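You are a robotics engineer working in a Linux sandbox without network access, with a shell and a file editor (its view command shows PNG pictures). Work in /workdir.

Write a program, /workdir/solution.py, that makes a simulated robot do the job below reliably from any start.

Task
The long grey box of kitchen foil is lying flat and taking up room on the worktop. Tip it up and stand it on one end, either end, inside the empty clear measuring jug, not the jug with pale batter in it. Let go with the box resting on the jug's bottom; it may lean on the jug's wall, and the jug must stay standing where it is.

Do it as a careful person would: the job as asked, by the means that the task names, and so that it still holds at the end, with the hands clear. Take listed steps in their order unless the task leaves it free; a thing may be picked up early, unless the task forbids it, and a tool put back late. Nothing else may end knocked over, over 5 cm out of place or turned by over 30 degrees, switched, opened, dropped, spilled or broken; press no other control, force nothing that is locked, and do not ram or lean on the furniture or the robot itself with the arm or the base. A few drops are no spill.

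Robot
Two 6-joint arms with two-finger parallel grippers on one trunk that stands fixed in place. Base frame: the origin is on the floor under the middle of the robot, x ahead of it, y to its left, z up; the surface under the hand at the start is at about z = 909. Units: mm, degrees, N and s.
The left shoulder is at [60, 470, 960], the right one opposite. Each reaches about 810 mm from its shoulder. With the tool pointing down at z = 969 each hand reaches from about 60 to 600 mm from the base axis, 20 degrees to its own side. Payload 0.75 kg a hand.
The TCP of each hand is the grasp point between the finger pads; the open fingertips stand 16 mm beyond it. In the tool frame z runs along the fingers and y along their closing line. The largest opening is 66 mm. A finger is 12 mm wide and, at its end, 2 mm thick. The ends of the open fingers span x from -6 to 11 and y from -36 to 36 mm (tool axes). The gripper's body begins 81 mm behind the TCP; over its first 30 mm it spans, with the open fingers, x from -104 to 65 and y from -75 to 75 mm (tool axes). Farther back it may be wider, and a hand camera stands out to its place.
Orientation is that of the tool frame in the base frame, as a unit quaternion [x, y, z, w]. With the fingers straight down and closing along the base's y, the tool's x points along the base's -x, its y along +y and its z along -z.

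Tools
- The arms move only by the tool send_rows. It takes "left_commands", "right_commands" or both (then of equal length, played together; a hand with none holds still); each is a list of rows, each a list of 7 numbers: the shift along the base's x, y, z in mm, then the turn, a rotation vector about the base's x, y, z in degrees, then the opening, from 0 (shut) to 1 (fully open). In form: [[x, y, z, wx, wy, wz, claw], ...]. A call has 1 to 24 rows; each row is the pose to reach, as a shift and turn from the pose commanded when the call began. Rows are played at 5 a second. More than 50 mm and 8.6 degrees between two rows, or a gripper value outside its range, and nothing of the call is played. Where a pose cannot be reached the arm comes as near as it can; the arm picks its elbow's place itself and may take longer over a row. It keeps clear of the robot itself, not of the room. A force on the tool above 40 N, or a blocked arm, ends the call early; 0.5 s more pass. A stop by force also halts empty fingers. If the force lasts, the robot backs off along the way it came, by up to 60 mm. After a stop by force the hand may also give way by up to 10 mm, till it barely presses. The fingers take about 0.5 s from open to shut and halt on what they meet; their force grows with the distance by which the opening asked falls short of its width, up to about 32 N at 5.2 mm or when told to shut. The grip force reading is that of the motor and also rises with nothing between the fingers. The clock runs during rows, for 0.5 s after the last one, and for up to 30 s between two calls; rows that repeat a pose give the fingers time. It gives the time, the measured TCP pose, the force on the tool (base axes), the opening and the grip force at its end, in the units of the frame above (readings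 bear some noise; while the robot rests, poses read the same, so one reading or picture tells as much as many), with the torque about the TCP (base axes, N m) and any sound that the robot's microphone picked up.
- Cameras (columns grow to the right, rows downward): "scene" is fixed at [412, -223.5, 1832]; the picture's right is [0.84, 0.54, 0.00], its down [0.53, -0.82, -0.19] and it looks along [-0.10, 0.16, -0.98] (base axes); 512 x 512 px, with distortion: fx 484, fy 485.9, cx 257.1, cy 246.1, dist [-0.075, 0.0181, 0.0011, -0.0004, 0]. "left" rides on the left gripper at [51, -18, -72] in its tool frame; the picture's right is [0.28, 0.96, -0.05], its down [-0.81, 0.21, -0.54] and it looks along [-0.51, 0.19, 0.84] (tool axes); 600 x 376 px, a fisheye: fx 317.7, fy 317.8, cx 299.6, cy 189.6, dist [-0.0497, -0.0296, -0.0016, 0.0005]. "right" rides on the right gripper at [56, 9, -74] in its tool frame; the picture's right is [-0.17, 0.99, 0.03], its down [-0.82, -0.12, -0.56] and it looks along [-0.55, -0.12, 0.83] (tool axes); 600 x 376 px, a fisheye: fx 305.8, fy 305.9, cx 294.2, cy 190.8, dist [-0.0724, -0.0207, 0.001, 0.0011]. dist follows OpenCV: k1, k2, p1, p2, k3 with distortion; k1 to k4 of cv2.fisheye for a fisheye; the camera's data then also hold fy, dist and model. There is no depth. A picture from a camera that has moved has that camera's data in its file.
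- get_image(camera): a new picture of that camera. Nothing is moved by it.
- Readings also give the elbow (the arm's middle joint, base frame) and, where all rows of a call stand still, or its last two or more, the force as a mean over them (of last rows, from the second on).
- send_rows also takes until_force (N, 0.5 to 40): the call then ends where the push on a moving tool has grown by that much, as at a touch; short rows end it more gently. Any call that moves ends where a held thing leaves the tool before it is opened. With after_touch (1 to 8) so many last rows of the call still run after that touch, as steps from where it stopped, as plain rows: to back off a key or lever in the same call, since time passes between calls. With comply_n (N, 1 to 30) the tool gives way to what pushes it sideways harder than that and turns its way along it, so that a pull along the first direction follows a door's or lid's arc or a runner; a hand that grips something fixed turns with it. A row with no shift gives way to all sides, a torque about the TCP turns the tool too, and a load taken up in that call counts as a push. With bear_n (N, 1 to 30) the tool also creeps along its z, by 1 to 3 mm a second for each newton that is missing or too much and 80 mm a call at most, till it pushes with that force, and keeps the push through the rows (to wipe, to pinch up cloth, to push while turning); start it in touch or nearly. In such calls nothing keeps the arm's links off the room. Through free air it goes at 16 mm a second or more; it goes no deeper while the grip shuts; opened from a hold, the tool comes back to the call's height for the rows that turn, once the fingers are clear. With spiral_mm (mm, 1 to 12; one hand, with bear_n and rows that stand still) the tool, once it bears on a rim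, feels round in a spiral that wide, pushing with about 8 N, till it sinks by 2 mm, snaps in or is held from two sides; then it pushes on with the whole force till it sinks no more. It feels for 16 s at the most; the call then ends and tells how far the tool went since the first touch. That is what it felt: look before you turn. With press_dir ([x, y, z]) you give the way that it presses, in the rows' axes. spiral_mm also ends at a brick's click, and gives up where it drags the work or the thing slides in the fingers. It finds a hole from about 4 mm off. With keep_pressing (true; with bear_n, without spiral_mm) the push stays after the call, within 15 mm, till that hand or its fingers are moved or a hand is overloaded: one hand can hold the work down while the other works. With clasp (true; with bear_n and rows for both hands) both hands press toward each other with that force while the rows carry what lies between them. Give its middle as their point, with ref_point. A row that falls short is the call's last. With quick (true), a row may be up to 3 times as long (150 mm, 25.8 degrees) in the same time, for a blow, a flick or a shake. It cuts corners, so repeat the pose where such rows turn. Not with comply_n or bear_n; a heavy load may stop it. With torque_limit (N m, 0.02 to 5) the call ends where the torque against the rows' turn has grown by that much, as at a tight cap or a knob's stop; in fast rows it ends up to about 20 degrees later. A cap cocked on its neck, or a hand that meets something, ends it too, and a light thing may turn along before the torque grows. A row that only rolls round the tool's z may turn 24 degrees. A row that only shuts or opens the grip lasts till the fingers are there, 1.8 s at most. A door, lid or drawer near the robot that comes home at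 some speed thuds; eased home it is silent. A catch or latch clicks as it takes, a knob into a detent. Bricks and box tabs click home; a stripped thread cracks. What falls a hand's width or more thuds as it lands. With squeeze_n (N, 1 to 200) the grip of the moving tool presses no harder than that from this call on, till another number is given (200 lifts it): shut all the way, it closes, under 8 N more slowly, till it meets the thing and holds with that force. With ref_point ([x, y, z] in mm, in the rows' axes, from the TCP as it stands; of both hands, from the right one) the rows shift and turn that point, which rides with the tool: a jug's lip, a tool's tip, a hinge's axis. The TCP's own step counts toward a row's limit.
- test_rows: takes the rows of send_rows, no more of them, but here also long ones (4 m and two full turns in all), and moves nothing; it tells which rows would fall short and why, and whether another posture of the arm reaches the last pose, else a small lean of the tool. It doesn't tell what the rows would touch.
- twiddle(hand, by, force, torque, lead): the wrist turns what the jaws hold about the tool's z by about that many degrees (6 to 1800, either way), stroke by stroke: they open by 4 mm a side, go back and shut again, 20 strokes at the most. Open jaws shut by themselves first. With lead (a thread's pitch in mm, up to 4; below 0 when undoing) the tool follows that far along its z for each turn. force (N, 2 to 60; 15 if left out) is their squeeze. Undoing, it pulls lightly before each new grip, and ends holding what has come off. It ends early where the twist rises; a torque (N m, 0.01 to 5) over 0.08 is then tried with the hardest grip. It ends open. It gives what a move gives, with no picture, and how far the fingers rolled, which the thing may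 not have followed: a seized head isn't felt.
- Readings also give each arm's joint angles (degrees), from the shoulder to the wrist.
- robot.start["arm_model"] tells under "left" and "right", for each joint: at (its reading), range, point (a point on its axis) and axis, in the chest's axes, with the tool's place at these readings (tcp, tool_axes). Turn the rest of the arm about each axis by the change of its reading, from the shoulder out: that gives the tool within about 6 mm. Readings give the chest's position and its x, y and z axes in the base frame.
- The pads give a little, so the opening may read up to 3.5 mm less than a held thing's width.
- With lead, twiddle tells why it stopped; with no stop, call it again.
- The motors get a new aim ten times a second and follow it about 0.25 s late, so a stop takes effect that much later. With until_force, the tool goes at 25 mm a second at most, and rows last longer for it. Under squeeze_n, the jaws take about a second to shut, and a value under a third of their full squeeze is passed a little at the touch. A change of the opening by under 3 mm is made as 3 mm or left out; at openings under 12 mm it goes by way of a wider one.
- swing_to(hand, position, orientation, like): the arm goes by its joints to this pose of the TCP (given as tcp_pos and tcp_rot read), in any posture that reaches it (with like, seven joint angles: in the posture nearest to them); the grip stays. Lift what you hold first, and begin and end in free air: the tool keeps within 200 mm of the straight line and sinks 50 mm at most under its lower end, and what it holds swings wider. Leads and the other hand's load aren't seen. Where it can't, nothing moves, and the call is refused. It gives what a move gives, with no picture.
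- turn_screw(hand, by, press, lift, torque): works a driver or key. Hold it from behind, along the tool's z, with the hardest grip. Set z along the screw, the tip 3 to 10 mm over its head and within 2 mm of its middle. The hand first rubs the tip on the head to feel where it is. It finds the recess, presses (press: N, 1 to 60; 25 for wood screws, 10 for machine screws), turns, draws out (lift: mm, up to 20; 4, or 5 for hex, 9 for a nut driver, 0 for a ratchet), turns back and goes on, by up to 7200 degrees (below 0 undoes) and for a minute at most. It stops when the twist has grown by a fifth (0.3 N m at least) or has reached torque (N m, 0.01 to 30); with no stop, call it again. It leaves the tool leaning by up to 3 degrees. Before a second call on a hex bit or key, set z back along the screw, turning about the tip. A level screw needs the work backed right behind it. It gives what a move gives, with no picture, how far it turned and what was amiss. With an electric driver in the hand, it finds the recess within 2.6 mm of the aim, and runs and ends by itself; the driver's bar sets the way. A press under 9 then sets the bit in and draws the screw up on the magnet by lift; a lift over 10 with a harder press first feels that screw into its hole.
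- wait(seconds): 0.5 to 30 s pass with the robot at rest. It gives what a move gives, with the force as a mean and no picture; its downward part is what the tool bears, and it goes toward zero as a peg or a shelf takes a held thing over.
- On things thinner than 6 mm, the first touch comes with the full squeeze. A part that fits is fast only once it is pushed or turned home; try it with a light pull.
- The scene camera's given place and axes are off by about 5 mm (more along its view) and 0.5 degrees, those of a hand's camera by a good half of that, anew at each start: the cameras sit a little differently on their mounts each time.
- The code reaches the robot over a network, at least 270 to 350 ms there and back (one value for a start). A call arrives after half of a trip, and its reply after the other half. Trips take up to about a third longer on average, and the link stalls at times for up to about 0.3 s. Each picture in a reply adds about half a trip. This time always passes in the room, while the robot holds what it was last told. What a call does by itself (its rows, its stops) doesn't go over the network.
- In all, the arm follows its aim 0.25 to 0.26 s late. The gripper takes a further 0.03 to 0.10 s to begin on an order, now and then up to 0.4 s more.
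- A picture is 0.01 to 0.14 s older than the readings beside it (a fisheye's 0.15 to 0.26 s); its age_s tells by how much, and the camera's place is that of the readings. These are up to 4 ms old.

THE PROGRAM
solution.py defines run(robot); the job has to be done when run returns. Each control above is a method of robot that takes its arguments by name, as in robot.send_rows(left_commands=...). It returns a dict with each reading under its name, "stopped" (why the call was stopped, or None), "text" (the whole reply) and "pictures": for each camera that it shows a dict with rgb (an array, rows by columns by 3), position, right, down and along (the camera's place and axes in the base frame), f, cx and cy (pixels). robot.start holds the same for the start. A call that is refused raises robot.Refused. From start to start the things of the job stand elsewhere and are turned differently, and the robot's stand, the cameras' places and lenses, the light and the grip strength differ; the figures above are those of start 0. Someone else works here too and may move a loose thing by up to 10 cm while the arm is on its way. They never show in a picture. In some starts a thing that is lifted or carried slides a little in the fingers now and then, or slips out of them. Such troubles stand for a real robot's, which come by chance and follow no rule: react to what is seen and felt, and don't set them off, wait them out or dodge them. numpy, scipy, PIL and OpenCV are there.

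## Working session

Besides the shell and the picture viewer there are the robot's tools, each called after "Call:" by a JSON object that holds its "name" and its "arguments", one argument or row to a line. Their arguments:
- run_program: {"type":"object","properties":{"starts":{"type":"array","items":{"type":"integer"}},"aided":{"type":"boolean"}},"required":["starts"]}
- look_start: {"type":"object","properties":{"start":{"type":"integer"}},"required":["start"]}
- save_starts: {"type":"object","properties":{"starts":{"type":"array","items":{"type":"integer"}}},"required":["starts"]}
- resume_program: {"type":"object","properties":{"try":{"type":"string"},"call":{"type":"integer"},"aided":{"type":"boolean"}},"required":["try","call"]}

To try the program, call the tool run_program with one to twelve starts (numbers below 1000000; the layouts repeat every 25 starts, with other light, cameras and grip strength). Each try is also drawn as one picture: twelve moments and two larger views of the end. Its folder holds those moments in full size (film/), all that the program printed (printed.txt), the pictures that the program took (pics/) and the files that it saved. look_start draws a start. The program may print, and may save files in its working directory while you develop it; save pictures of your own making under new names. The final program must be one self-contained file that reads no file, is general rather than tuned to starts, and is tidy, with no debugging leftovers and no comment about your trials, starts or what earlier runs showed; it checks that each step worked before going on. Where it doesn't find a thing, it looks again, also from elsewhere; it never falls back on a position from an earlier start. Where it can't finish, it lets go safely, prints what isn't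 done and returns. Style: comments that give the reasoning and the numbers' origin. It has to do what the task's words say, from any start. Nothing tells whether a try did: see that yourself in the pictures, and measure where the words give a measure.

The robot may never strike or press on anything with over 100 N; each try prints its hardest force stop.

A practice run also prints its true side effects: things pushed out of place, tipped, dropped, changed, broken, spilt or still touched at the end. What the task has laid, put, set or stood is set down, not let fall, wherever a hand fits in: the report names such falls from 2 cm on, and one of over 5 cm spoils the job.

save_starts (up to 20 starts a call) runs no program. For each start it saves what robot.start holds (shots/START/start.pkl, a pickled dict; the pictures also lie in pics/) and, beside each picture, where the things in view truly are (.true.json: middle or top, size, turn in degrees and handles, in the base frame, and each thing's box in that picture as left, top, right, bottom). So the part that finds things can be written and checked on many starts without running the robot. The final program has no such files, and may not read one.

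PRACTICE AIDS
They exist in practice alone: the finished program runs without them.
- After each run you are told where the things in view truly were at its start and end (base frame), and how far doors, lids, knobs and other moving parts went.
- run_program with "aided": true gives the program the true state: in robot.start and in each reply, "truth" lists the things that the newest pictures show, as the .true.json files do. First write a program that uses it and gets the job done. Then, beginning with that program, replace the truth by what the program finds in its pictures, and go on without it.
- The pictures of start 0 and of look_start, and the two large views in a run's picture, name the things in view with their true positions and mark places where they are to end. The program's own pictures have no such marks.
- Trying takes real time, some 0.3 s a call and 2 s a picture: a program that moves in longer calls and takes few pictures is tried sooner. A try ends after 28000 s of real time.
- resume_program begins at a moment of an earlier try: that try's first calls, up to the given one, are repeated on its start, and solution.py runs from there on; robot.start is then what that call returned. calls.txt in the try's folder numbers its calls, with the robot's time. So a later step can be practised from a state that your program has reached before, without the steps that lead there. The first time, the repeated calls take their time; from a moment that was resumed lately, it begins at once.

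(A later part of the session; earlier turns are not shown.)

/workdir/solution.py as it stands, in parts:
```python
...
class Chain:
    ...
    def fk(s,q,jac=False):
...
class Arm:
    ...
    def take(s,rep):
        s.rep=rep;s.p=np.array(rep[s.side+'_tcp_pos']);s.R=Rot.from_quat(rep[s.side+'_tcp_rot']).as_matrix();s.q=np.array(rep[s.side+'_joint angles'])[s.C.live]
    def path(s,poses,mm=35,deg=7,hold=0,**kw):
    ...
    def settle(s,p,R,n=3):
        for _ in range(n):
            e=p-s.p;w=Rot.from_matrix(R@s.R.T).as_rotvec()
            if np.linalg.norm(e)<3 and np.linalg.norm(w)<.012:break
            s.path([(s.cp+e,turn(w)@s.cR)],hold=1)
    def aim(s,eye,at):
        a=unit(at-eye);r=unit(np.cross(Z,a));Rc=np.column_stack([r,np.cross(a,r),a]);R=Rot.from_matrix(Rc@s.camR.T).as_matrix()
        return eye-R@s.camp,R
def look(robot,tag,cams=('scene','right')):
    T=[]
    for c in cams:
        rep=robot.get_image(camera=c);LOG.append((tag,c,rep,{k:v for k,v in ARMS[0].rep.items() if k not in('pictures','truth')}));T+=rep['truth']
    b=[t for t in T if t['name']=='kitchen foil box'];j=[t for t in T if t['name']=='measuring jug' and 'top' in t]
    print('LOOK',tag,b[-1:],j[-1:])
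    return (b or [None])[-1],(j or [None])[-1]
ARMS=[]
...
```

```bash
cd /workdir; for s in 1 2 3 4 6; do echo == $s; grep -E '^(LOOK (hover|shut|90|over|in)|ERR)' runs/003_start$s/printed.txt | sed -e "s/'name': '[a-z ]*', //g; s/'size': [^]]*], //g; s/, 'box': [^]]*]//; s/\.0//g" | cut -c1-110; done;  cut -c1-230 runs/003_start5/printed.txt | grep -v '^left_' | tail -32
```

```text
== 1
LOOK hover [{'centre': [491, -300, 937], 'yaw': 85, 'tilt': 0, 'foot_top_z': [914, 959]}] [{'top': [492, -9, 9
LOOK shut [{'centre': [491, -300, 937], 'yaw': 86, 'tilt': 0, 'foot_top_z': [914, 959]}] [{'top': [492, -9, 91
LOOK 90 [{'centre': [488, -333, 1069], 'yaw': 173, 'tilt': 90, 'foot_top_z': [947, 1191]}] [{'top': [492, -9, 
LOOK over [{'centre': [498, -7, 1203], 'yaw': -65, 'tilt': 92, 'foot_top_z': [1082, 1325]}] [{'top': [492, -9,
ERR [5.1 1.7 0. ]
LOOK in [{'centre': [488, -14, 1039], 'yaw': -28, 'tilt': 90, 'foot_top_z': [918, 1159]}] [{'top': [492, -9, 9
== 2
LOOK hover [{'centre': [426, -270, 936], 'yaw': 71, 'tilt': 0, 'foot_top_z': [914, 959]}] [{'top': [474, 26, 9
LOOK shut [{'centre': [427, -271, 936], 'yaw': 70, 'tilt': 0, 'foot_top_z': [914, 959]}] [{'top': [474, 26, 91
LOOK 90 [{'centre': [415, -278, 1055], 'yaw': -104, 'tilt': 93, 'foot_top_z': [935, 1176]}] [{'top': [474, 26,
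LOOK over [{'centre': [475, 45, 1200], 'yaw': -142, 'tilt': 94, 'foot_top_z': [1077, 1322]}] [{'top': [474, 26
ERR [ 0.5 17.   0. ]
LOOK in [{'centre': [467, 22, 1040], 'yaw': -134, 'tilt': 96, 'foot_top_z': [918, 1163]}] [{'top': [474, 26, 9
== 3
LOOK hover [{'centre': [443, -265, 930], 'yaw': 94, 'tilt': 0, 'foot_top_z': [907, 952]}] [{'top': [426, 36, 9
LOOK shut [{'centre': [444, -265, 930], 'yaw': 94, 'tilt': 0, 'foot_top_z': [907, 953]}] [{'top': [426, 36, 91
LOOK 90 [{'centre': [448, -284, 1066], 'yaw': 175, 'tilt': 90, 'foot_top_z': [945, 1187]}] [{'top': [426, 36, 
LOOK over [{'centre': [433, 45, 1202], 'yaw': 170, 'tilt': 90, 'foot_top_z': [1081, 1323]}] [{'top': [426, 36,
ERR [5.9 8.3 0. ]
LOOK in [{'centre': [423, 32, 1033], 'yaw': -160, 'tilt': 92, 'foot_top_z': [911, 1155]}] [{'top': [426, 36, 9
== 4
LOOK hover [{'centre': [460, -142, 936], 'yaw': 95, 'tilt': 0, 'foot_top_z': [914, 959]}] [{'top': [444, 149, 
LOOK shut [{'centre': [460, -142, 937], 'yaw': 95, 'tilt': 0, 'foot_top_z': [914, 959]}] [{'top': [444, 149, 9
LOOK 90 [{'centre': [402, -231, 1177], 'yaw': -162, 'tilt': 96, 'foot_top_z': [1124, 1230]}] [{'top': [444, 14
LOOK over [{'centre': [454, 147, 1218], 'yaw': -110, 'tilt': 117, 'foot_top_z': [1100, 1336]}] [{'top': [444, 
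ERR [15.3 20.2  0. ]
LOOK in [{'centre': [439, 142, 1041], 'yaw': -114, 'tilt': 105, 'foot_top_z': [918, 1163]}] [{'top': [446, 151
== 6
LOOK hover [{'centre': [510, -281, 934], 'yaw': 71, 'tilt': 0, 'foot_top_z': [911, 956]}] [{'top': [459, 73, 9
LOOK shut [{'centre': [511, -282, 934], 'yaw': 71, 'tilt': 0, 'foot_top_z': [911, 956]}] [{'top': [459, 73, 91
LOOK 90 [{'centre': [489, -295, 1042], 'yaw': 100, 'tilt': 86, 'foot_top_z': [920, 1164]}] [{'top': [459, 73, 
LOOK over [{'centre': [454, 91, 1181], 'yaw': -8, 'tilt': 90, 'foot_top_z': [1060, 1301]}] [{'top': [459, 73, 
ERR [-6.3 16.2  0. ]
LOOK in [{'centre': [453, 68, 1035], 'yaw': -106, 'tilt': 91, 'foot_top_z': [915, 1156]}] [{'top': [459, 73, 9
LOOK start [{'name': 'kitchen foil box', 'centre': [501.0, -170.0, 933.0], 'size': [240.0, 45.0, 45.0], 'yaw': 69.0, 'tilt': 0, 'foot_top_z': [911.0, 956.0]}] [{'name': 'measuring jug', 'top': [512.0, 115.0, 915.0], 'size': [72.0,
l [ 370.8  291.3 1183.8] err [ 2.4 -0.8  0. ] dq [ -36.6  -35.7   34.7   12.2  -35.7 -101.2] q-qc [-0.3  1.5 -1.9  0.2  2.2  0.1] F [10.7, -4.6, 9.6] w 65.9 None 4.0
r [ 527.9 -100.  1116. ] err [-108.   -34.9   -0.4] dq [ -7.   34.2 -57.6  -0.1  22.4  48.5] q-qc [  4.9   0.    0.   -8.8   0.  -54.8] F [-2.2, -1.0, 1.2] w 65.9 None 6.6
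LOOK high [{'name': 'kitchen foil box', 'centre': [501.0, -170.0, 933.0], 'size': [240.0, 45.0, 45.0], 'yaw': 69.0, 'tilt': 0, 'foot_top_z': [911.0, 956.0]}] [{'name': 'measuring jug', 'top': [512.0, 115.0, 915.0], 'size': [72.0, 
r [ 527.9 -100.  1026. ] err [-109.3  -37.1  -21.2] dq [ -0.1 -12.1  44.2   0.  -29.4   0.3] q-qc [  4.2 -56.8  60.    5.  -56.8 -42.1] F [19.8, 17.6, 6.5] w 65.9 None 9.8
r [ 637.2  -62.9 1037.2] err [-161.6  -53.   -11.3] dq [ -2.1  22.3 -44.9  -1.1  19.7  27.4] q-qc [  5.5  -0.    0.   -6.5   0.  -74.2] F [-7.3, -5.4, -1.5] w 65.9 None 11.6
r [ 689.4  -46.9 1027.3] err [-213.4  -69.6   -4.2] dq [-0.1  0.6 -0.5  0.   0.3  0.2] q-qc [  7.1   0.    0.   -7.2   0.  -95.8] F [0.9, 1.7, 3.3] w 65.9 None 12.6
r [ 741.3  -30.4 1020.2] err [-264.9  -86.6    1.7] dq [0.  0.1 0.  0.1 0.  0.8] q-qc [   8.5    0.     0.    -6.5    0.  -115.7] F [-6.6, -3.9, 0.6] w 65.9 None 13.7
LOOK hover [{'name': 'kitchen foil box', 'centre': [501.0, -170.0, 933.0], 'size': [240.0, 45.0, 45.0], 'yaw': 69.0, 'tilt': 0, 'foot_top_z': [911.0, 956.0]}] [{'name': 'measuring jug', 'top': [512.0, 115.0, 915.0], 'size': [72.0,
r [792.8 -13.4 994.3] err [-314.8 -103.    27.9] dq [-0.1  0.2 -0.5  0.  -0.1  1.2] q-qc [   8.9    0.     0.   -12.4    0.  -150.4] F [-5.3, -4.1, 1.4] w 65.9 None 15.3
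r [842.7   3.  968.1] err [-364.1 -120.1   53.3] dq [-0.1  0.4 -0.6  0.   0.3  0.1] q-qc [  10.     0.     0.   -13.1    1.9 -170.3] F [-0.2, 0.3, 2.9] w 65.9 None 16.4
r [891.9  20.1 942.7] err [-411.2 -135.7   58. ] dq [ 0.   0.3  3.8 -0.1 -2.1  0.4] q-qc [ 10.3   0.    0.    6.2   0.  173.2] F [12.5, 10.2, 0.6] w 65.9 None 17.5
r [939.1  35.7 878. ] err [-454.3 -151.   122.8] dq [-0.3 -0.5  0.8  0.  -1.5  0. ] q-qc [ 11.8   0.    0.    3.9   0.  181.7] F [9.0, 8.0, 3.4] w 65.9 None 18.8
r [982.2  51.1 813.2] err [-494.3 -166.   188. ] dq [-0.1  1.2 -2.4  0.   0.5  2.2] q-qc [ 11.1   0.    0.    4.8   0.  157.1] F [-7.8, -5.5, 0.0] w 65.9 None 19.8
r [1022.2   66.   748. ] err [-527.1 -179.2  242. ] dq [-0.4  1.1  0.1  0.  -1.7  3.9] q-qc [ 12.5   0.    0.  -11.9   0.  143.3] F [-2.0, -0.8, 2.9] w 65.9 None 20.8
r [1055.    79.2  694. ] err [-557.3 -191.5  288.5] dq [-0.1  0.7  0.1  0.  -0.6  1.3] q-qc [ 11.6   0.    0.    0.5   0.  130.8] F [-8.4, -6.9, -1.7] w 65.9 None 21.9
LOOK down [{'name': 'kitchen foil box', 'centre': [501.0, -170.0, 933.0], 'size': [240.0, 45.0, 45.0], 'yaw': 69.0, 'tilt': 0, 'foot_top_z': [911.0, 956.0]}] [{'name': 'measuring jug', 'top': [512.0, 115.0, 915.0], 'size': [72.0, 
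r [1055.    79.2  694. ] err [-555.6 -191.9  277. ] dq [-0.1  0.8  0.8  0.  -0.7  0.1] q-qc [ 13.7   0.    0.  -12.2   0.  125. ] F [10.6, 9.2, 3.0] w 0.0 None 26.8
LOOK shut [{'name': 'kitchen foil box', 'centre': [497.0, -170.0, 933.0], 'size': [240.0, 45.0, 45.0], 'yaw': 69.0, 'tilt': 0, 'foot_top_z': [911.0, 956.0]}] [{'name': 'measuring jug', 'top': [512.0, 115.0, 915.0], 'size': [72.0, 
r [ 514.  -136.  1048.5] err [-146.9  -23.5   -5.5] dq [  5.4 -39.7  55.5   2.1 -14.6  38.9] q-qc [ 15.   -8.9   9.6 -18.7  23.9  37.3] F [14.4, 13.8, 6.0] w 0.0 None 29.2
r [ 492.  -193.3 1141. ] err [-149.   -21.6   -0.6] dq [-22.6 -38.1  44.   52.9 -40.8 -43.7] q-qc [  8.3 -27.9   9.8 -50.7  -4.6  67.4] F [10.5, 4.8, 5.0] w 0.0 None 32.6
LOOK 90 [{'name': 'kitchen foil box', 'centre': [477.0, -182.0, 933.0], 'size': [240.0, 45.0, 45.0], 'yaw': 72.0, 'tilt': 0, 'foot_top_z': [911.0, 956.0]}] [{'name': 'measuring jug', 'top': [512.0, 115.0, 915.0], 'size': [72.0, 72
                                                                                                                                                                                                                                      
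```

```bash
cd /workdir; cat > show.py <<'E'
import sys,pickle,numpy as np
from PIL import Image
# show.py cols scale run:tag:cam ...
cols=int(sys.argv[1]);sc=float(sys.argv[2]);ims=[]
for a in sys.argv[3:]:
    r,t,c=a.split(':')
    L=pickle.load(open(f'runs/{r}/log.pkl','rb'))[0]
    for e in L:
        if e[0]==t and e[1]==c:
            i=Image.fromarray(e[2]['pictures'][c]['rgb']);ims.append(i.resize((int(i.width*sc),int(i.height*sc)),Image.LANCZOS))
w=max(i.width for i in ims);h=max(i.height for i in ims)
W=Image.new('RGB',(w*cols,h*((len(ims)+cols-1)//cols)))
for k,i in enumerate(ims):W.paste(i,((k%cols)*w,(k//cols)*h))
W.save('pics/a.png')
E
python3 show.py 3 1 003_start{1,2,4}:{90,over,back}:left
```

```text
(no output)
```

View /workdir/pics/a.png

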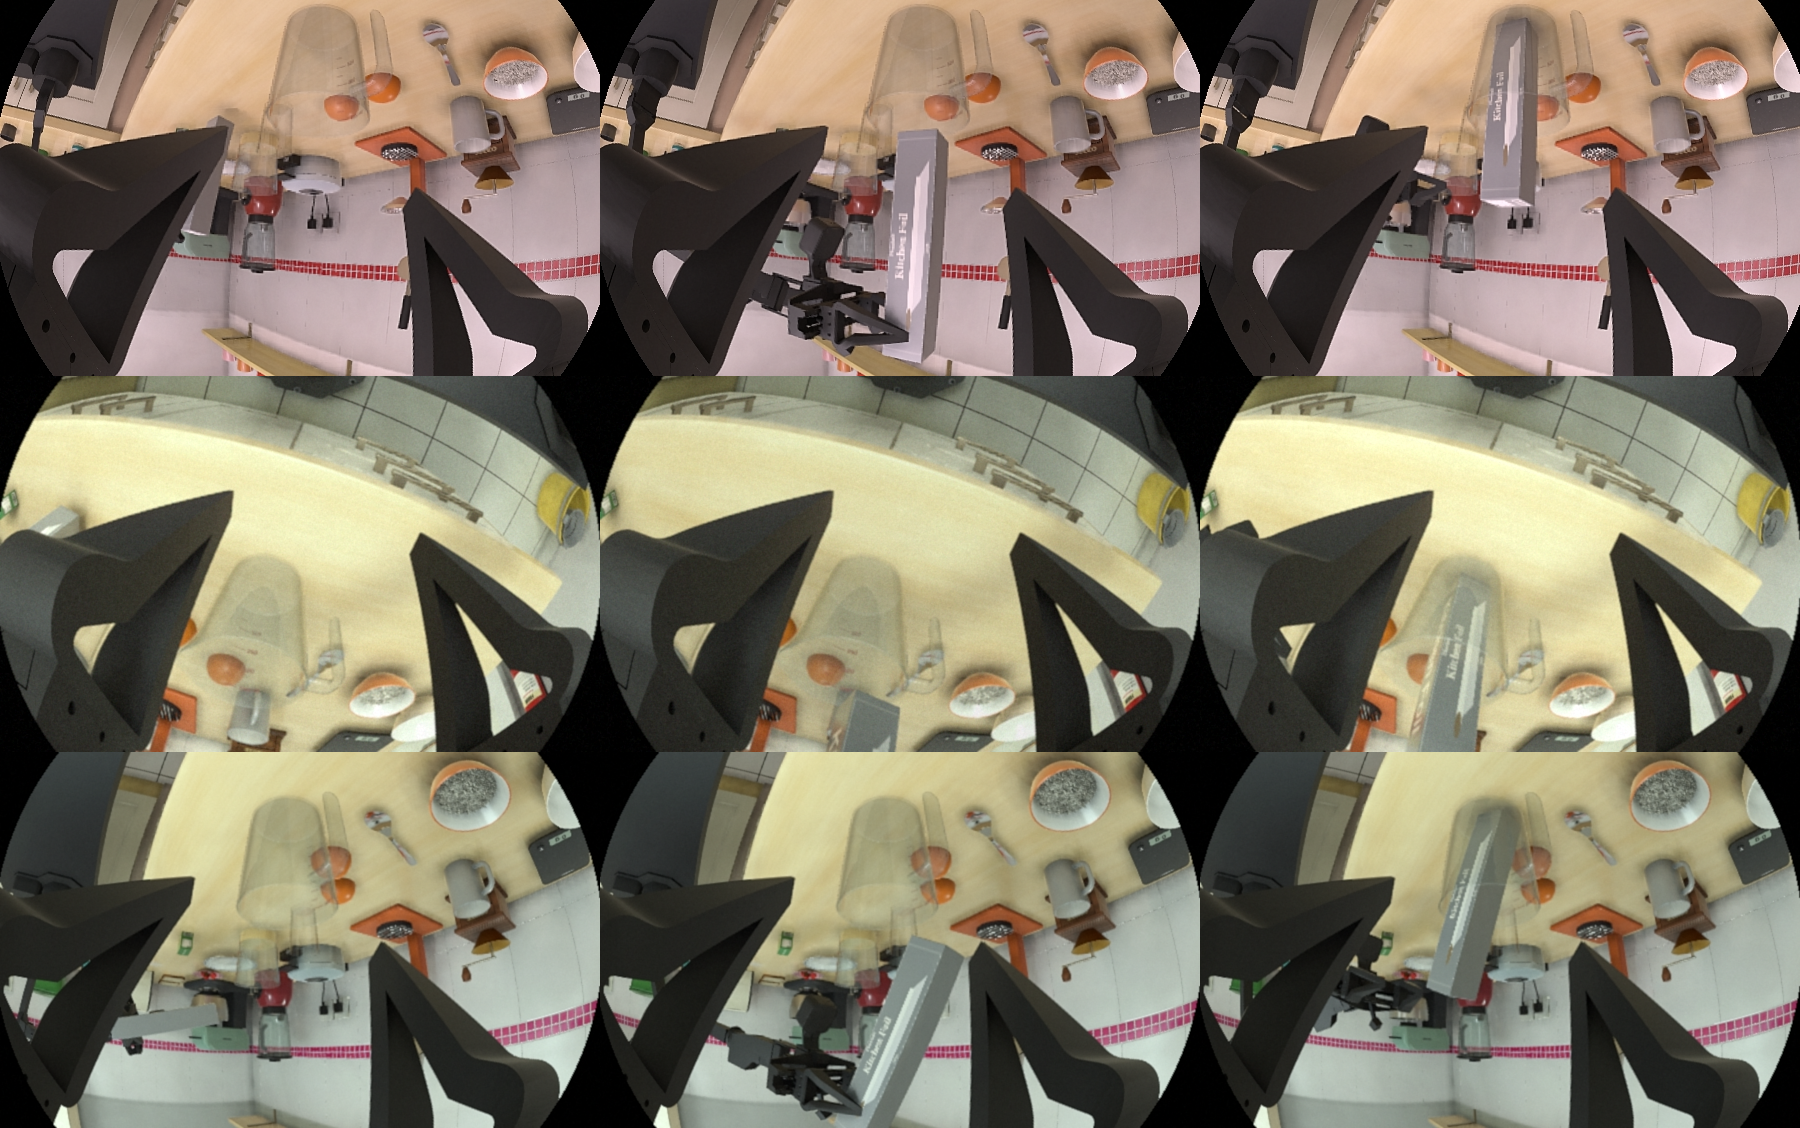

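```bash
cd /workdir; sed -n 2,16p runs/003_start2/printed.txt | cut -c1-330; echo; grep -A16 'LOOK shut' runs/003_start4/printed.txt | cut -c1-330 | tail -16; grep -h -A3 'LOOK start' runs/003_start6/printed.txt | cut -c1-200; cat runs/003*/printed.txt | grep -v -E '^(LOOK|r \[|l \[|left_|right_|time|ERR| )' | sort | uniq -c | cut -c1-250
```

```text
l [ 331.9  206.5 1181.9] err [ -47.4 -153.7  -45.2] dq [  0.    6.1 -17.5   0.1  10.2   0.1] q-qc [ 19.   53.8 -73.8  -2.6  56.5  80.9] F [-8.0, 16.4, -10.4] w 66.0 None 1.5
r [ 450.4 -199.1 1119. ] err [-0.8  0.6  0. ] dq [-14.3  32.2 -49.8  -0.3  17.7  94.2] q-qc [ 0.1  1.2 -2.1 -0.2  1.7 -0.4] F [-22.2, -13.9, -16.3] w 66.0 None 5.7
LOOK high [{'name': 'kitchen foil box', 'centre': [426.0, -270.0, 936.0], 'size': [240.0, 45.0, 45.0], 'yaw': 71.0, 'tilt': 0, 'foot_top_z': [914.0, 959.0]}] [{'name': 'measuring jug', 'top': [474.0, 26.0, 918.0], 'size': [72.0, 72.0], 'yaw': 84.0}]
r [ 450.4 -199.1 1029. ] err [  1.1   1.8 -15.7] dq [  0.1  -6.1  31.3   0.  -23.4   0.2] q-qc [ 0.2  2.4 -0.9 -0.2  1.1 -0.2] F [20.1, 15.3, 5.1] w 66.0 None 9.0
r [ 449.3 -200.9 1034.7] err [  1.7   2.2 -15.6] dq [-0.1 -2.2  2.4  0.  -2.6  0.1] q-qc [ 0.4  2.7 -1.4 -0.5  1.5 -0.2] F [19.6, 15.9, 6.5] w 66.0 None 10.2
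LOOK hover [{'name': 'kitchen foil box', 'centre': [426.0, -270.0, 936.0], 'size': [240.0, 45.0, 45.0], 'yaw': 71.0, 'tilt': 0, 'foot_top_z': [914.0, 959.0]}] [{'name': 'measuring jug', 'top': [474.0, 26.0, 918.0], 'size': [72.0, 72.0], 'yaw': 84.0}]
r [ 448.8 -201.3 1014.6] err [ -0.3   1.6 -14.8] dq [ 0.  -0.8  5.   0.1 -4.5  0.1] q-qc [ 0.5  2.4 -0.9 -0.7  1.3 -0.2] F [18.7, 13.1, 4.4] w 66.0 None 12.0
r [ 450.7 -200.6  953.8] err [-1.5 -0.5 -2. ] dq [ -0.3  -0.2   9.6   0.2 -11.2   0. ] q-qc [ 0.3  0.4 -0.2 -0.6  0.8  0. ] F [6.2, 5.8, 3.6] w 66.0 None 14.2
r [ 451.9 -198.6  941. ] err [-3.3 -2.8  0. ] dq [ 0.   1.6 -0.5  0.   0.6  0.1] q-qc [ 0.1 -0.4  0.6 -0.5  0.5  0.2] F [-15.0, -11.2, -2.8] w 66.0 None 15.5
r [ 453.7 -196.3  939. ] err [-2.5 -3.3  0.3] dq [ 0.   0.7 -0.8  0.   0.1  0. ] q-qc [-0.  -0.4  0.6 -0.4  0.5  0.4] F [-14.8, -12.0, -3.3] w 66.0 None 16.8
LOOK down [{'name': 'kitchen foil box', 'centre': [426.0, -270.0, 936.0], 'size': [240.0, 45.0, 45.0], 'yaw': 71.0, 'tilt': 0, 'foot_top_z': [914.0, 959.0]}] [{'name': 'measuring jug', 'top': [474.0, 26.0, 918.0], 'size': [72.0, 72.0], 'yaw': 84.0}]
r [ 453.7 -196.3  939. ] err [-2.4 -3.   0.5] dq [ 0.   0.2 -0.4  0.   0.5 -0.2] q-qc [-0.  -0.2  0.2 -0.4  0.9  0.2] F [-5.4, -4.7, 2.3] w 44.5 None 19.6
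LOOK shut [{'name': 'kitchen foil box', 'centre': [427.0, -271.0, 936.0], 'size': [240.0, 45.0, 45.0], 'yaw': 70.0, 'tilt': 0, 'foot_top_z': [914.0, 959.0]}] [{'name': 'measuring jug', 'top': [474.0, 26.0, 918.0], 'size': [72.0, 72.0], 'yaw': 84.0}]
r [ 417.9 -293.6 1144. ] err [ 2.7 -0.2 -3. ] dq [-37.  -33.2  44.1  95.6  -3.5 -76.9] q-qc [-0.   0.1 -0.4 -1.2 -0.9  1.6] F [6.1, 1.4, 1.3] w 43.9 None 24.7
LOOK 90 [{'name': 'kitchen foil box', 'centre': [415.0, -278.0, 1055.0], 'size': [240.0, 45.0, 45.0], 'yaw': -104.0, 'tilt': 93, 'foot_top_z': [935.0, 1176.0]}] [{'name': 'measuring jug', 'top': [474.0, 26.0, 918.0], 'size': [72.0, 72.0], 'yaw': 84.0}]

r [ 459.7 -138.8 1135.2] err [-125.1  -89.5   37.6] dq [ -35.   -61.3   71.5   72.   -13.9 -113.6] q-qc [ -8.5 -30.   30.2   1.4   5.2 -72.9] F [14.0, 4.5, 3.6] w 44.1 None 30.4
r [ 462.2 -166.9 1144. ] err [-131.1  -90.9   45.9] dq [ -8.    0.3  10.1  19.9   9.5 -13.3] q-qc [-11.3 -30.3  29.7  -0.6   8.2 -69.7] F [1.0, 1.9, 4.7] w 44.1 None 32.2
LOOK 90 [{'name': 'kitchen foil box', 'centre': [402.0, -231.0, 1177.0], 'size': [240.0, 45.0, 45.0], 'yaw': -162.0, 'tilt': 96, 'foot_top_z': [1124.0, 1230.0]}] [{'name': 'measuring jug', 'top': [444.0, 149.0, 918.0], 'size': [72.0, 72.0], 'yaw': 95.0}]
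r [ 401.1  -25.3 1280. ] err [-127.1  -86.2   33.5] dq [ 45.2 -10.6  -7.5  22.3 -62.8  -4.3] q-qc [  7.  -29.7  25.1   1.5 -11.  -71. ] F [-2.7, -6.4, -8.2] w 44.1 None 35.9
r [ 528.3   60.9 1246.4] err [-129.6  -89.    36.4] dq [ -6.3  28.2 -24.1  -1.7   8.3  70.5] q-qc [  3.  -41.7  57.2  16.2  -3.4 -94. ] F [-13.7, -9.2, -8.3] w 44.1 None 39.1
r [ 530.7   63.7 1243.6] err [-130.5  -89.5   36.6] dq [-0.7  1.3 -0.7  0.1  2.8  0.6] q-qc [  2.7 -44.9  64.2  18.9  -2.4 -98.2] F [-12.4, -8.9, -7.2] w 44.1 None 40.4
LOOK before [{'name': 'kitchen foil box', 'centre': [419.0, 9.0, 1220.0], 'size': [240.0, 45.0, 45.0], 'yaw': -110.0, 'tilt': 118, 'foot_top_z': [1102.0, 1338.0]}] [{'name': 'measuring jug', 'top': [444.0, 149.0, 918.0], 'size': [72.0, 72.0], 'yaw': 95.0}]
r [ 564.2  199.6 1243.6] err [-130.1  -86.4   33.3] dq [  9.4  28.8 -43.4 -21.1 -12.4  23.8] q-qc [ 10.  -30.   30.   23.4  -5.8 -30. ] F [-14.5, -18.8, -5.8] w 44.1 None 43.6
r [ 564.6  197.1 1246.6] err [-129.6  -84.1   31.2] dq [-0.1  0.1 -0.2 -0.2  0.   0.2] q-qc [  3.2  -9.   18.4  19.3  15.2 -30. ] F [-15.5, -17.0, -5.4] w 44.1 None 44.9
r [ 564.2  194.7 1248.8] err [-128.9  -82.5   30. ] dq [-0.1  0.  -0.2 -0.4  0.   0.3] q-qc [  2.8  -8.4  17.8  14.9  12.8 -38.7] F [-9.9, -10.8, -4.4] w 44.1 None 46.1
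LOOK over [{'name': 'kitchen foil box', 'centre': [454.0, 147.0, 1218.0], 'size': [240.0, 45.0, 45.0], 'yaw': -110.0, 'tilt': 117, 'foot_top_z': [1100.0, 1336.0]}] [{'name': 'measuring jug', 'top': [444.0, 149.0, 918.0], 'size': [72.0, 72.0], 'yaw': 95.0}]
ERR [15.3 20.2  0. ]
r [ 543.6  166.9 1249.9] err [-120.4  -76.5   14.1] dq [ -0.5  -7.9  15.3  12.7   1.3 -14.2] q-qc [  2.8 -51.3  60.   26.3   2.6 -90. ] F [16.0, 20.9, 2.7] w 44.1 None 48.7
r [ 535.1  160.9 1265.9] err [-118.6  -77.7   15.7] dq [ 0.1 -1.9  0.7  0.6 -0.1 -0.5] q-qc [  3.  -54.1  60.   24.6   3.  -90. ] F [16.6, 18.1, 3.1] w 44.1 None 49.9
r [ 534.3  166.3 1245.1] err [-118.8  -79.    14.4] dq [ 0.4 -0.1  3.2  2.7  0.  -3.8] q-qc [  3.3 -29.8  38.4   9.2   1.5 -86.1] F [15.9, 20.0, 1.5] w 44.1 None 51.2
r [ 535.6  171.9 1227.2] err [-122.4  -82.5   25.1] dq [ 0.3  0.   1.2  1.3  0.2 -2.2] q-qc [  3.3 -30.   38.2   9.7   0.6 -86.7] F [10.9, 14.5, 3.5] w 44.1 None 52.4
LOOK start [{'name': 'kitchen foil box', 'centre': [429.0, -238.0, 934.0], 'size': [240.0, 45.0, 45.0], 'yaw': 73.0, 'tilt': 0, 'foot_top_z': [911.0, 956.0]}] [{'name': 'measuring jug', 'top': [459.0,
l [ 304.6  240.9 1184.8] err [ -26.7 -156.   -18.1] dq [ -0.1   9.3 -28.5   0.   18.6  -0.1] q-qc [ 25.4  54.6 -74.2 -14.5  56.3  92.2] F [-11.5, 20.5, -17.3] w 66.1 None 1.6
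r [ 450.9 -166.3 1117. ] err [-10.5   0.5  -2.1] dq [-10.9  36.8 -61.3  -0.6  25.   89.2] q-qc [ 1.   1.2 -2.2 -0.4  2.8 -5.9] F [-5.5, -3.8, -1.5] w 66.1 None 5.8
LOOK high [{'name': 'kitchen foil box', 'centre': [429.0, -238.0, 934.0], 'size': [240.0, 45.0, 45.0], 'yaw': 73.0, 'tilt': 0, 'foot_top_z': [911.0, 956.0]}] [{'name': 'measuring jug', 'top': [459.0, 
```

```bash
cd /workdir; sed -i '/^def go(robot)/,$d' solution.py; cp solution.py expbase.py; cat >> solution.py <<'E'
def short(rep): return [l for l in rep['text'].split('\n') if not l.startswith(('left_','right_'))],[k for k in rep if not k.startswith(('left_','right_'))]
def go(robot):
    A=Arm(robot,'right');L=Arm(robot,'left');ARMS[:]=[A,L]
    box,jug=look(robot,'start',('scene',))
    J=np.array(jug['top'])
    print('TEST',robot.test_rows(left_commands=[[0,0,35*k,0,0,0,1] for k in range(1,6)]))
    print('TEST',robot.test_rows(left_commands=[[0,0,0,0,0,0,1]]))
    rep=L.path([(L.cp+Z*140,L.cR),(L.cp+Z*30,L.cR)]);print('TXT',short(rep))
    def swing(A,q):
        p,R=A.C.fk(np.array(q,float));rep=robot.swing_to(hand=A.side,position=list(map(float,p)),orientation=list(map(float,Rot.from_matrix(R).as_quat())),like=list(map(float,np.insert(q,2,0))))
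        A.take(rep);A.cp,A.cR=p,R;print('TXT',short(rep),A.q-q)
    def joint(A,q,**kw): A.path([A.C.fk(np.array(q,float))],hold=1,**kw)
    def view(az,dist=310,h=290):
        az=np.radians(az);return L.aim(J+np.array([np.cos(az)*dist,np.sin(az)*dist,h]),J+Z*205)
    L.cp=L.p.copy();L.path([view(130)],hold=1)
    for q in ([30,10,75,0,90,100],[40,0,85,70,35,100],[46,25,45,55,32,125]):
        q=np.array(q,float);swing(A,q)
        for s in (4,-4,4,-4): print('CAL',s,end=' ');joint(A,q+s)
        for s in np.arange(-3,1.1,1): print('REV',s,end=' ');joint(A,q+s)
    # side views of the gripper
    R1=np.column_stack([Z,np.cross([0,1,0],Z),[0,1,0]]);p=np.array([450,0,1270.])
    A.path([(p,R1)],hold=1)
    L.path([L.aim(np.array([230,10,1240.]),np.array([450,-70,1260.]))],hold=1);look(robot,'side',('left','scene'))
    L.cp=L.p.copy();L.cR=L.R.copy();L.path([view(130)],hold=1)
    swing(A,np.array([30,10,75,0,90,100.]))
    def frame(box):
        c=np.array(box['centre']);y=np.radians(box['yaw']);u=np.array([np.cos(y),np.sin(y),0])
        if u[1]<0:u=-u
        return c,u,np.column_stack([u,np.cross(-Z,u),-Z]),c+u*70+Z*8
    c,u,R0,g=frame(box)
    A.path([(g+Z*70,R0)],hold=1);box,_=look(robot,'hover',('right',));c,u,R0,g=frame(box)
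    A.settle(g+Z*60,R0)
    A.path([(A.cp+g-A.p,A.cR)],mm=12,hold=1);A.settle(g,R0)
    A.claw=0
    rep=A.path([(A.cp,A.cR)],hold=2,squeeze_n=200);look(robot,'shut',('right',))
    A.path([(A.cp+Z*40,A.cR)],hold=3);look(robot,'lift32',('right',))
    for f in (20,15,10,6):
        rep=A.path([(A.cp,A.cR)],hold=15,squeeze_n=f);look(robot,'lift%d'%f,('right',));print(rep['right_finger_force'])
    A.path([(A.cp-Z*40,A.cR)],hold=3);A.claw=1;A.path([(A.cp,A.cR)],hold=3);A.path([(A.cp+Z*60,A.cR)],hold=3)
E
```

```text
(no output)
```

Call:
{"name": "run_program", "arguments": {
  "starts": [2,13],
  "aided": true
}}

```text
start 2: the program ran to its end; ended at 103 s after 63 calls; force stops 0; side effects: box kitchen foil broken; the hand isn't clear of box kitchen foil; picture: runs/004_start2/film.png
truly, at the start (base frame, mm): kitchen foil box middle [426.0, -270.0, 936.0], turned 71.0 degrees; measuring jug top [474.0, 26.0, 918.0], turned 84.0 degrees; measuring jug middle [475.0, 41.0, 986.0], turned 84.0 degrees; orange half middle [586.0, -108.0, 931.0], turned 47.0 degrees; tumbler middle [608.0, -274.0, 962.0], turned 35.0 degrees; stock cubes box middle [406.0, -511.0, 939.0], turned 108.0 degrees; batter jug middle [594.0, -420.0, 986.0], turned -96.0 degrees; dessert spoon middle [650.0, 127.0, 920.0], turned 72.0 degrees; orange half middle [670.0, -23.0, 931.0], turned 114.0 degrees
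truly, at the end (base frame, mm): kitchen foil box middle [432.0, -274.0, 936.0], turned 73.0 degrees; measuring jug top [474.0, 26.0, 918.0], turned 84.0 degrees; tumbler middle [608.0, -274.0, 962.0], turned 35.0 degrees; orange half middle [586.0, -108.0, 931.0], turned 47.0 degrees; measuring jug middle [475.0, 41.0, 986.0], turned 84.0 degrees; batter jug middle [594.0, -420.0, 986.0], turned -96.0 degrees; orange half middle [670.0, -23.0, 931.0], turned 114.0 degrees; stock cubes box middle [406.0, -511.0, 939.0], turned 108.0 degrees; waffle iron switch middle [720.0, -467.0, 934.0], slid to -0.0 (shut 0.0, open 2.0); dessert spoon middle [650.0, 127.0, 920.0], turned 72.0 degrees; mug middle [744.0, 36.0, 960.0], turned 173.0 degrees; rice bowl middle [646.0, 252.0, 939.0], turned 100.0 degrees; juice drip tray middle [893.0, -182.0, 938.0], turned -96.0 degrees
truly, parts that move: waffle iron switch slides from 0 (shut) to 2 (open) mm: -0 at the start, -0 to -0 on the way, -0 at the end; waffle iron lid turns from 0 (shut) to 102 (open) degrees: -0 at the start, -0 to -0 on the way, -0 at the end

start 13: the program ran to its end; ended at 103 s after 62 calls; force stops 0; side effects: the hand isn't clear of box kitchen foil; picture: runs/004_start13/film.png
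truly, at the start (base frame, mm): kitchen foil box middle [437.0, -262.0, 925.0], turned 71.0 degrees; measuring jug top [438.0, 52.0, 907.0], turned 89.0 degrees; measuring jug middle [439.0, 67.0, 975.0], turned 89.0 degrees; tumbler middle [569.0, -201.0, 951.0], turned 68.0 degrees; batter jug middle [598.0, -382.0, 975.0], turned -91.0 degrees; stock cubes box middle [430.0, -507.0, 928.0], turned 101.0 degrees; dessert spoon middle [604.0, 162.0, 909.0], turned 146.0 degrees; orange half middle [640.0, -77.0, 920.0], turned 122.0 degrees; orange half middle [649.0, 46.0, 920.0], turned 123.0 degrees; rice bowl middle [551.0, 293.0, 928.0], turned 42.0 degrees
truly, at the end (base frame, mm): kitchen foil box middle [437.0, -262.0, 925.0], turned 70.0 degrees; measuring jug top [438.0, 52.0, 907.0], turned 89.0 degrees; tumbler middle [569.0, -201.0, 951.0], turned 68.0 degrees; orange half middle [640.0, -77.0, 920.0], turned 122.0 degrees; batter jug middle [598.0, -382.0, 975.0], turned -91.0 degrees; measuring jug middle [439.0, 67.0, 975.0], turned 89.0 degrees; orange half middle [649.0, 46.0, 920.0], turned 123.0 degrees; stock cubes box middle [430.0, -507.0, 928.0], turned 101.0 degrees; waffle iron switch middle [727.0, -417.0, 923.0], slid to -0.0 (shut 0.0, open 2.0); dessert spoon middle [604.0, 162.0, 909.0], turned 146.0 degrees; rice bowl middle [551.0, 293.0, 928.0], turned 42.0 degrees; juice drip tray middle [874.0, -118.0, 927.0], turned -91.0 degrees; mug middle [784.0, 122.0, 949.0], turned 117.0 degrees
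truly, parts that move: waffle iron switch slides from 0 (shut) to 2 (open) mm: -0 at the start, -0 to -0 on the way, -0 at the end; waffle iron lid turns from 0 (shut) to 102 (open) degrees: -0 at the start, -0 to -0 on the way, -0 at the end
```

```bash
cd /workdir; grep -E '^(TEST|TXT)' runs/004_start2/printed.txt | cut -c1-700; for s in 2 13; do grep -E '^(CAL)' runs/004_start$s/printed.txt | sed -E 's/r \[[^]]*\] err \[[^]]*\]//; s/ F .*//; s/dq \[[^]]*\]//' ; grep -E '^(LOOK (shut|lift)|[0-9])' runs/004_start$s/printed.txt | sed -e "s/'name': '[a-z ]*', //g; s/'size': [^]]*], //g; s/, 'box': [^]]*]//; s/\.0//g" | cut -c1-95; done; grep -E '^(REV)' runs/004_start2/printed.txt | sed -E 's/r \[[^]]*\] err \[[^]]*\]//; s/ F .*//' | tail -5; python3 show.py 2 1.4 004_start2:side:left 004_start13:side:left
```

```text
TEST {'stopped': None, 'text': 'left hand would fall short: row 1, 2, 3, 4, 5 (row 1: joint 5 at its end (1 is at the shoulder); short by 13.0 mm and 0.0 degrees; no clear posture reaches the last pose from here)', 'left hand would fall short': 'row 1, 2, 3, 4, 5 (row 1: joint 5 at its end (1 is at the shoulder); short by 13.0 mm and 0.0 degrees; no clear posture reaches the last pose from here)', 'truth': [{'name': 'kitchen foil box', 'centre': [426.0, -270.0, 936.0], 'size': [240.0, 45.0, 45.0], 'yaw': 71.0, 'tilt': 0, 'foot_top_z': [914.0, 959.0]}, {'name': 'measuring jug', 'top': [474.0, 26.0, 918.0], 'size': [72.0, 72.0], 'yaw': 84.0}, {'name': 'measuring jug', 'centre': [475.0, 41.0, 9
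TEST {'stopped': None, 'text': 'every row is in reach', 'every row is in reach': '', 'truth': [{'name': 'kitchen foil box', 'centre': [426.0, -270.0, 936.0], 'size': [240.0, 45.0, 45.0], 'yaw': 71.0, 'tilt': 0, 'foot_top_z': [914.0, 959.0]}, {'name': 'measuring jug', 'top': [474.0, 26.0, 918.0], 'size': [72.0, 72.0], 'yaw': 84.0}, {'name': 'measuring jug', 'centre': [475.0, 41.0, 986.0], 'size': [173.0, 120.0, 145.0], 'yaw': 84.0, 'tilt': 0, 'foot_top_z': [914.0, 1059.0], 'handles': [[484.0, 120.0, 993.0]]}, {'name': 'orange half', 'centre': [586.0, -108.0, 931.0], 'size': [72.0, 72.0, 35.0], 'yaw': 47.0, 'tilt': 0, 'foot_top_z': [914.0, 949.0]}, {'name': 'tumbler', 'centre': [608.0, -274.0,
TXT (['time: 2.2', 'left hand out of reach, approached as far as the arm can: row 1 (row 1: joint 5 at its end (1 is at the shoulder); short by 12.0 mm and 0.0 degrees)', "left joints allow a turn about the tool's z of: [230.0, -110.0]", 'chest position: [-0.1, -0.1, 960.1]', 'chest axes: [[1.0, 0.0, 0.0], [0.0, 1.0, 0.0], [0.0, 0.0, 1.0]]'], ['stopped', 'text', 'time', 'left hand out of reach, approached as far as the arm can', "left joints allow a turn about the tool's z of", 'chest position', 'chest axes', 'truth', 'pictures'])
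TXT (['time: 7.2', 'chest position: [-0.1, -0.1, 960.1]', 'chest axes: [[1.0, 0.0, 0.0], [0.0, 1.0, 0.0], [0.0, 0.0, 1.0]]'], ['stopped', 'text', 'time', 'chest position', 'chest axes', 'truth', 'pictures']) [ 0.2 -0.2  1.2  0.2  0.  -0.1]
TXT (['time: 23.5', 'chest position: [-0.1, -0.1, 960.1]', 'chest axes: [[1.0, 0.0, 0.0], [0.0, 1.0, 0.0], [0.0, 0.0, 1.0]]'], ['stopped', 'text', 'time', 'chest position', 'chest axes', 'truth', 'pictures']) [-0.2  2.2 -0.1 -0.8  0.7  0.3]
TXT (['time: 39.5', 'chest position: [-0.1, -0.1, 960.1]', 'chest axes: [[1.0, 0.0, 0.0], [0.0, 1.0, 0.0], [0.0, 0.0, 1.0]]'], ['stopped', 'text', 'time', 'chest position', 'chest axes', 'truth', 'pictures']) [-0.1  0.1  0.9 -0.6  0.5  0.1]
TXT (['time: 64.7', 'chest position: [-0.1, -0.1, 960.1]', 'chest axes: [[1.0, 0.0, 0.0], [0.0, 1.0, 0.0], [0.0, 0.0, 1.0]]'], ['stopped', 'text', 'time', 'chest position', 'chest axes', 'truth', 'pictures']) [ 0.1  2.2  0.1  0.4 -0.4  0.4]
CAL 4   q-qc [-0.2  0.  -0.1 -0.1 -0.4  0. ]
CAL -4   q-qc [0.2 2.5 0.4 0.1 0.5 0.2]
CAL 4   q-qc [-0.1  0.1  0.1 -0.2 -0.2 -0.2]
CAL -4   q-qc [0.2 2.2 0.8 0.  0.4 0.3]
CAL 4   q-qc [-0.3  0.1  0.1 -0.  -0.  -0.4]
CAL -4   q-qc [ 0.1  2.   0.9 -0.1  0.3  0.4]
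CAL 4   q-qc [-0.2  0.1 -0.1 -0.6 -0.  -0. ]
CAL -4   q-qc [ 0.2  1.9  0.9 -0.6  0.2  0.6]
CAL 4   q-qc [-0.2  0.4  0.1 -0.5 -0.1 -0.1]
CAL -4   q-qc [ 0.3  2.3  1.4  0.2  0.1 -0.5]
CAL 4   q-qc [-0.2  0.5  0.6 -0.4  0.1 -0.1]
CAL -4   q-qc [ 0.2  2.1  1.3 -0.   0.2 -0.2]
LOOK shut [{'centre': [430, -273, 936], 'yaw': 72, 'tilt': 0, 'foot_top_z': [914, 959]}] [{'top
LOOK lift32 [{'centre': [429, -275, 958], 'yaw': 73, 'tilt': 1, 'foot_top_z': [932, 983]}] [{'t
LOOK lift20 [{'centre': [429, -275, 960], 'yaw': 73, 'tilt': 2, 'foot_top_z': [934, 987]}] [{'t
19.1
LOOK lift15 [{'centre': [430, -275, 957], 'yaw': 73, 'tilt': 4, 'foot_top_z': [926, 988]}] [{'t
15.9
LOOK lift10 [{'centre': [430, -275, 952], 'yaw': 73, 'tilt': 8, 'foot_top_z': [914, 991]}] [{'t
10.4
LOOK lift6 [{'centre': [430, -275, 952], 'yaw': 73, 'tilt': 8, 'foot_top_z': [914, 991]}] [{'to
6.6
CAL 4   q-qc [-0.1  0.   0.1 -0.2 -0.2 -0.3]
CAL -4   q-qc [0.2 2.1 0.7 0.2 0.6 0.2]
CAL 4   q-qc [-0.3  0.5 -0.6 -0.3 -0.1 -0.3]
CAL -4   q-qc [0.2 2.  1.2 0.  0.1 0.4]
CAL 4   q-qc [-0.2 -0.2  0.2 -0.6 -0.1 -0.3]
CAL -4   q-qc [ 0.2  1.8  1.2 -0.3  0.3  0.3]
CAL 4   q-qc [ 0.2  0.3 -0.4 -0.3 -0.4 -0. ]
CAL -4   q-qc [ 0.3  2.   1.1 -0.2  0.3  0. ]
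CAL 4   q-qc [-0.1 -0.2  0.6 -0.4 -0.2 -0.2]
CAL -4   q-qc [0.  2.8 0.6 0.1 0.7 0.2]
CAL 4   q-qc [-0.1 -0.1  1.  -0.1 -0.6 -0.6]
CAL -4   q-qc [-0.3  2.4  1.   1.2  0.6 -1. ]
LOOK shut [{'centre': [437, -263, 925], 'yaw': 71, 'tilt': 0, 'foot_top_z': [903, 948]}] [{'top
LOOK lift32 [{'centre': [436, -264, 948], 'yaw': 70, 'tilt': 2, 'foot_top_z': [923, 974]}] [{'t
LOOK lift20 [{'centre': [437, -265, 947], 'yaw': 71, 'tilt': 2, 'foot_top_z': [919, 975]}] [{'t
20.8
LOOK lift15 [{'centre': [436, -264, 941], 'yaw': 71, 'tilt': 7, 'foot_top_z': [903, 979]}] [{'t
16.8
LOOK lift10 [{'centre': [436, -264, 941], 'yaw': 71, 'tilt': 7, 'foot_top_z': [903, 979]}] [{'t
11.5
LOOK lift6 [{'centre': [436, -264, 941], 'yaw': 71, 'tilt': 7, 'foot_top_z': [903, 979]}] [{'to
7.8
REV -3.0  dq [ 0.6 -0.1  0.   0.3  0.9  1.4] q-qc [-0.2  1.   0.3 -0.7  0.1  0.2]
REV -2.0  dq [1.  0.1 1.1 2.  0.6 0.1] q-qc [-0.2  0.1  0.4  0.3 -0.3 -0.7]
REV -1.0  dq [1.  1.2 0.7 0.8 1.2 1.2] q-qc [-0.2  0.3  0.1  0.1 -0.1 -0.5]
REV 0.0  dq [1.1 1.1 1.  0.6 1.3 1.6] q-qc [-0.1  0.4  0.1 -0.3  0.2  0.1]
REV 1.0  dq [0.8 0.8 1.  1.  0.7 0.7] q-qc [-0.3  0.2  0.1 -0.3 -0.1 -0.2]
```

View /workdir/pics/a.png

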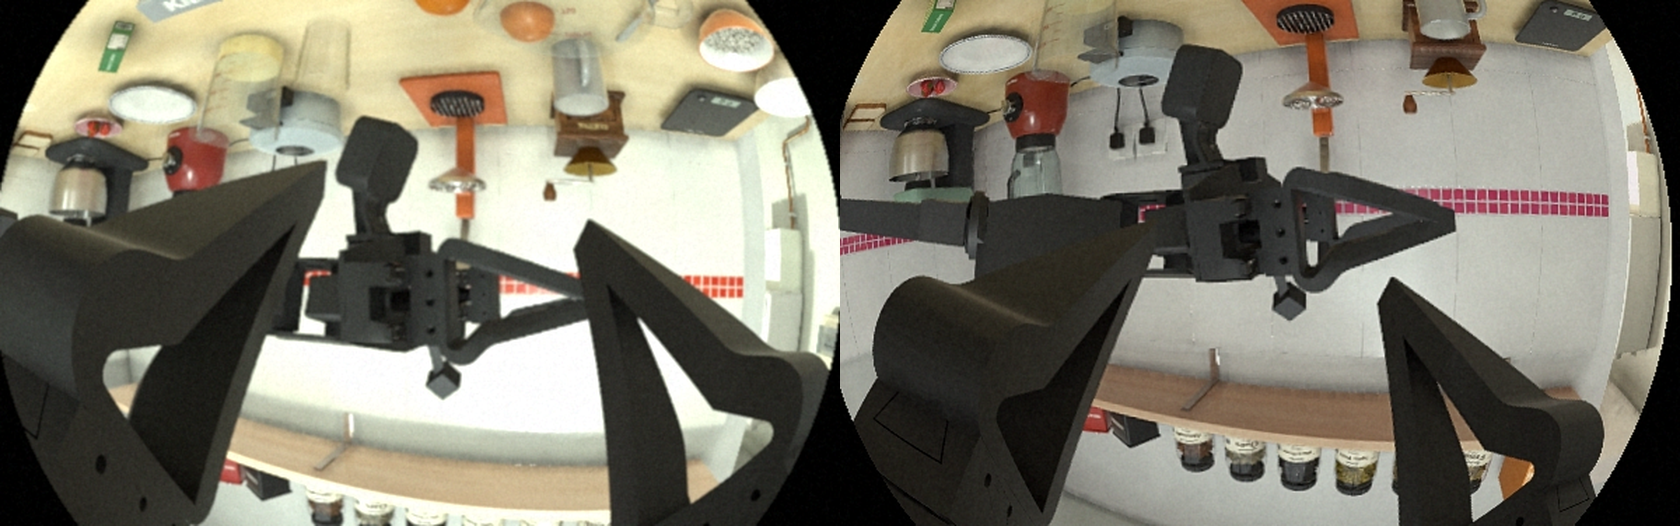

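Call:
{"name": "save_starts", "arguments": {
  "starts": [25,26,27,28,29,30,31,32,33,34,35,36,37,38,39,40,41,42,43,44]
}}

```text
shots/25: start.pkl, pics/000_scene.true.json, pics/000_right.true.json, pics/000_left.true.json
shots/26: start.pkl, pics/000_scene.true.json, pics/000_right.true.json, pics/000_left.true.json
shots/27: start.pkl, pics/000_scene.true.json, pics/000_right.true.json, pics/000_left.true.json
shots/28: start.pkl, pics/000_scene.true.json, pics/000_right.true.json, pics/000_left.true.json
shots/29: start.pkl, pics/000_scene.true.json, pics/000_right.true.json, pics/000_left.true.json
shots/30: start.pkl, pics/000_scene.true.json, pics/000_right.true.json, pics/000_left.true.json
shots/31: start.pkl, pics/000_scene.true.json, pics/000_right.true.json, pics/000_left.true.json
shots/32: start.pkl, pics/000_scene.true.json, pics/000_right.true.json, pics/000_left.true.json
shots/33: start.pkl, pics/000_scene.true.json, pics/000_right.true.json, pics/000_left.true.json
shots/34: start.pkl, pics/000_scene.true.json, pics/000_right.true.json, pics/000_left.true.json
shots/35: start.pkl, pics/000_scene.true.json, pics/000_right.true.json, pics/000_left.true.json
shots/36: start.pkl, pics/000_scene.true.json, pics/000_right.true.json, pics/000_left.true.json
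shots/37: start.pkl, pics/000_scene.true.json, pics/000_right.true.json, pics/000_left.true.json
shots/38: start.pkl, pics/000_scene.true.json, pics/000_right.true.json, pics/000_left.true.json
shots/39: start.pkl, pics/000_scene.true.json, pics/000_right.true.json, pics/000_left.true.json
shots/40: start.pkl, pics/000_scene.true.json, pics/000_right.true.json, pics/000_left.true.json
shots/41: start.pkl, pics/000_scene.true.json, pics/000_right.true.json, pics/000_left.true.json
shots/42: start.pkl, pics/000_scene.true.json, pics/000_right.true.json, pics/000_left.true.json
shots/43: start.pkl, pics/000_scene.true.json, pics/000_right.true.json, pics/000_left.true.json
shots/44: start.pkl, pics/000_scene.true.json, pics/000_right.true.json, pics/000_left.true.json
```

Call:
{"name": "save_starts", "arguments": {
  "starts": [50,51,52,53,54,55,56,57,58,59,60,61,62,63,64,65,66,67,68,69]
}}

```text
shots/50: start.pkl, pics/000_scene.true.json, pics/000_right.true.json, pics/000_left.true.json
shots/51: start.pkl, pics/000_scene.true.json, pics/000_right.true.json, pics/000_left.true.json
shots/52: start.pkl, pics/000_scene.true.json, pics/000_right.true.json, pics/000_left.true.json
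shots/53: start.pkl, pics/000_scene.true.json, pics/000_right.true.json, pics/000_left.true.json
shots/54: start.pkl, pics/000_scene.true.json, pics/000_right.true.json, pics/000_left.true.json
shots/55: start.pkl, pics/000_scene.true.json, pics/000_right.true.json, pics/000_left.true.json
shots/56: start.pkl, pics/000_scene.true.json, pics/000_right.true.json, pics/000_left.true.json
shots/57: start.pkl, pics/000_scene.true.json, pics/000_right.true.json, pics/000_left.true.json
shots/58: start.pkl, pics/000_scene.true.json, pics/000_right.true.json, pics/000_left.true.json
shots/59: start.pkl, pics/000_scene.true.json, pics/000_right.true.json, pics/000_left.true.json
shots/60: start.pkl, pics/000_scene.true.json, pics/000_right.true.json, pics/000_left.true.json
shots/61: start.pkl, pics/000_scene.true.json, pics/000_right.true.json, pics/000_left.true.json
shots/62: start.pkl, pics/000_scene.true.json, pics/000_right.true.json, pics/000_left.true.json
shots/63: start.pkl, pics/000_scene.true.json, pics/000_right.true.json, pics/000_left.true.json
shots/64: start.pkl, pics/000_scene.true.json, pics/000_right.true.json, pics/000_left.true.json
shots/65: start.pkl, pics/000_scene.true.json, pics/000_right.true.json, pics/000_left.true.json
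shots/66: start.pkl, pics/000_scene.true.json, pics/000_right.true.json, pics/000_left.true.json
shots/67: start.pkl, pics/000_scene.true.json, pics/000_right.true.json, pics/000_left.true.json
shots/68: start.pkl, pics/000_scene.true.json, pics/000_right.true.json, pics/000_left.true.json
shots/69: start.pkl, pics/000_scene.true.json, pics/000_right.true.json, pics/000_left.true.json
```

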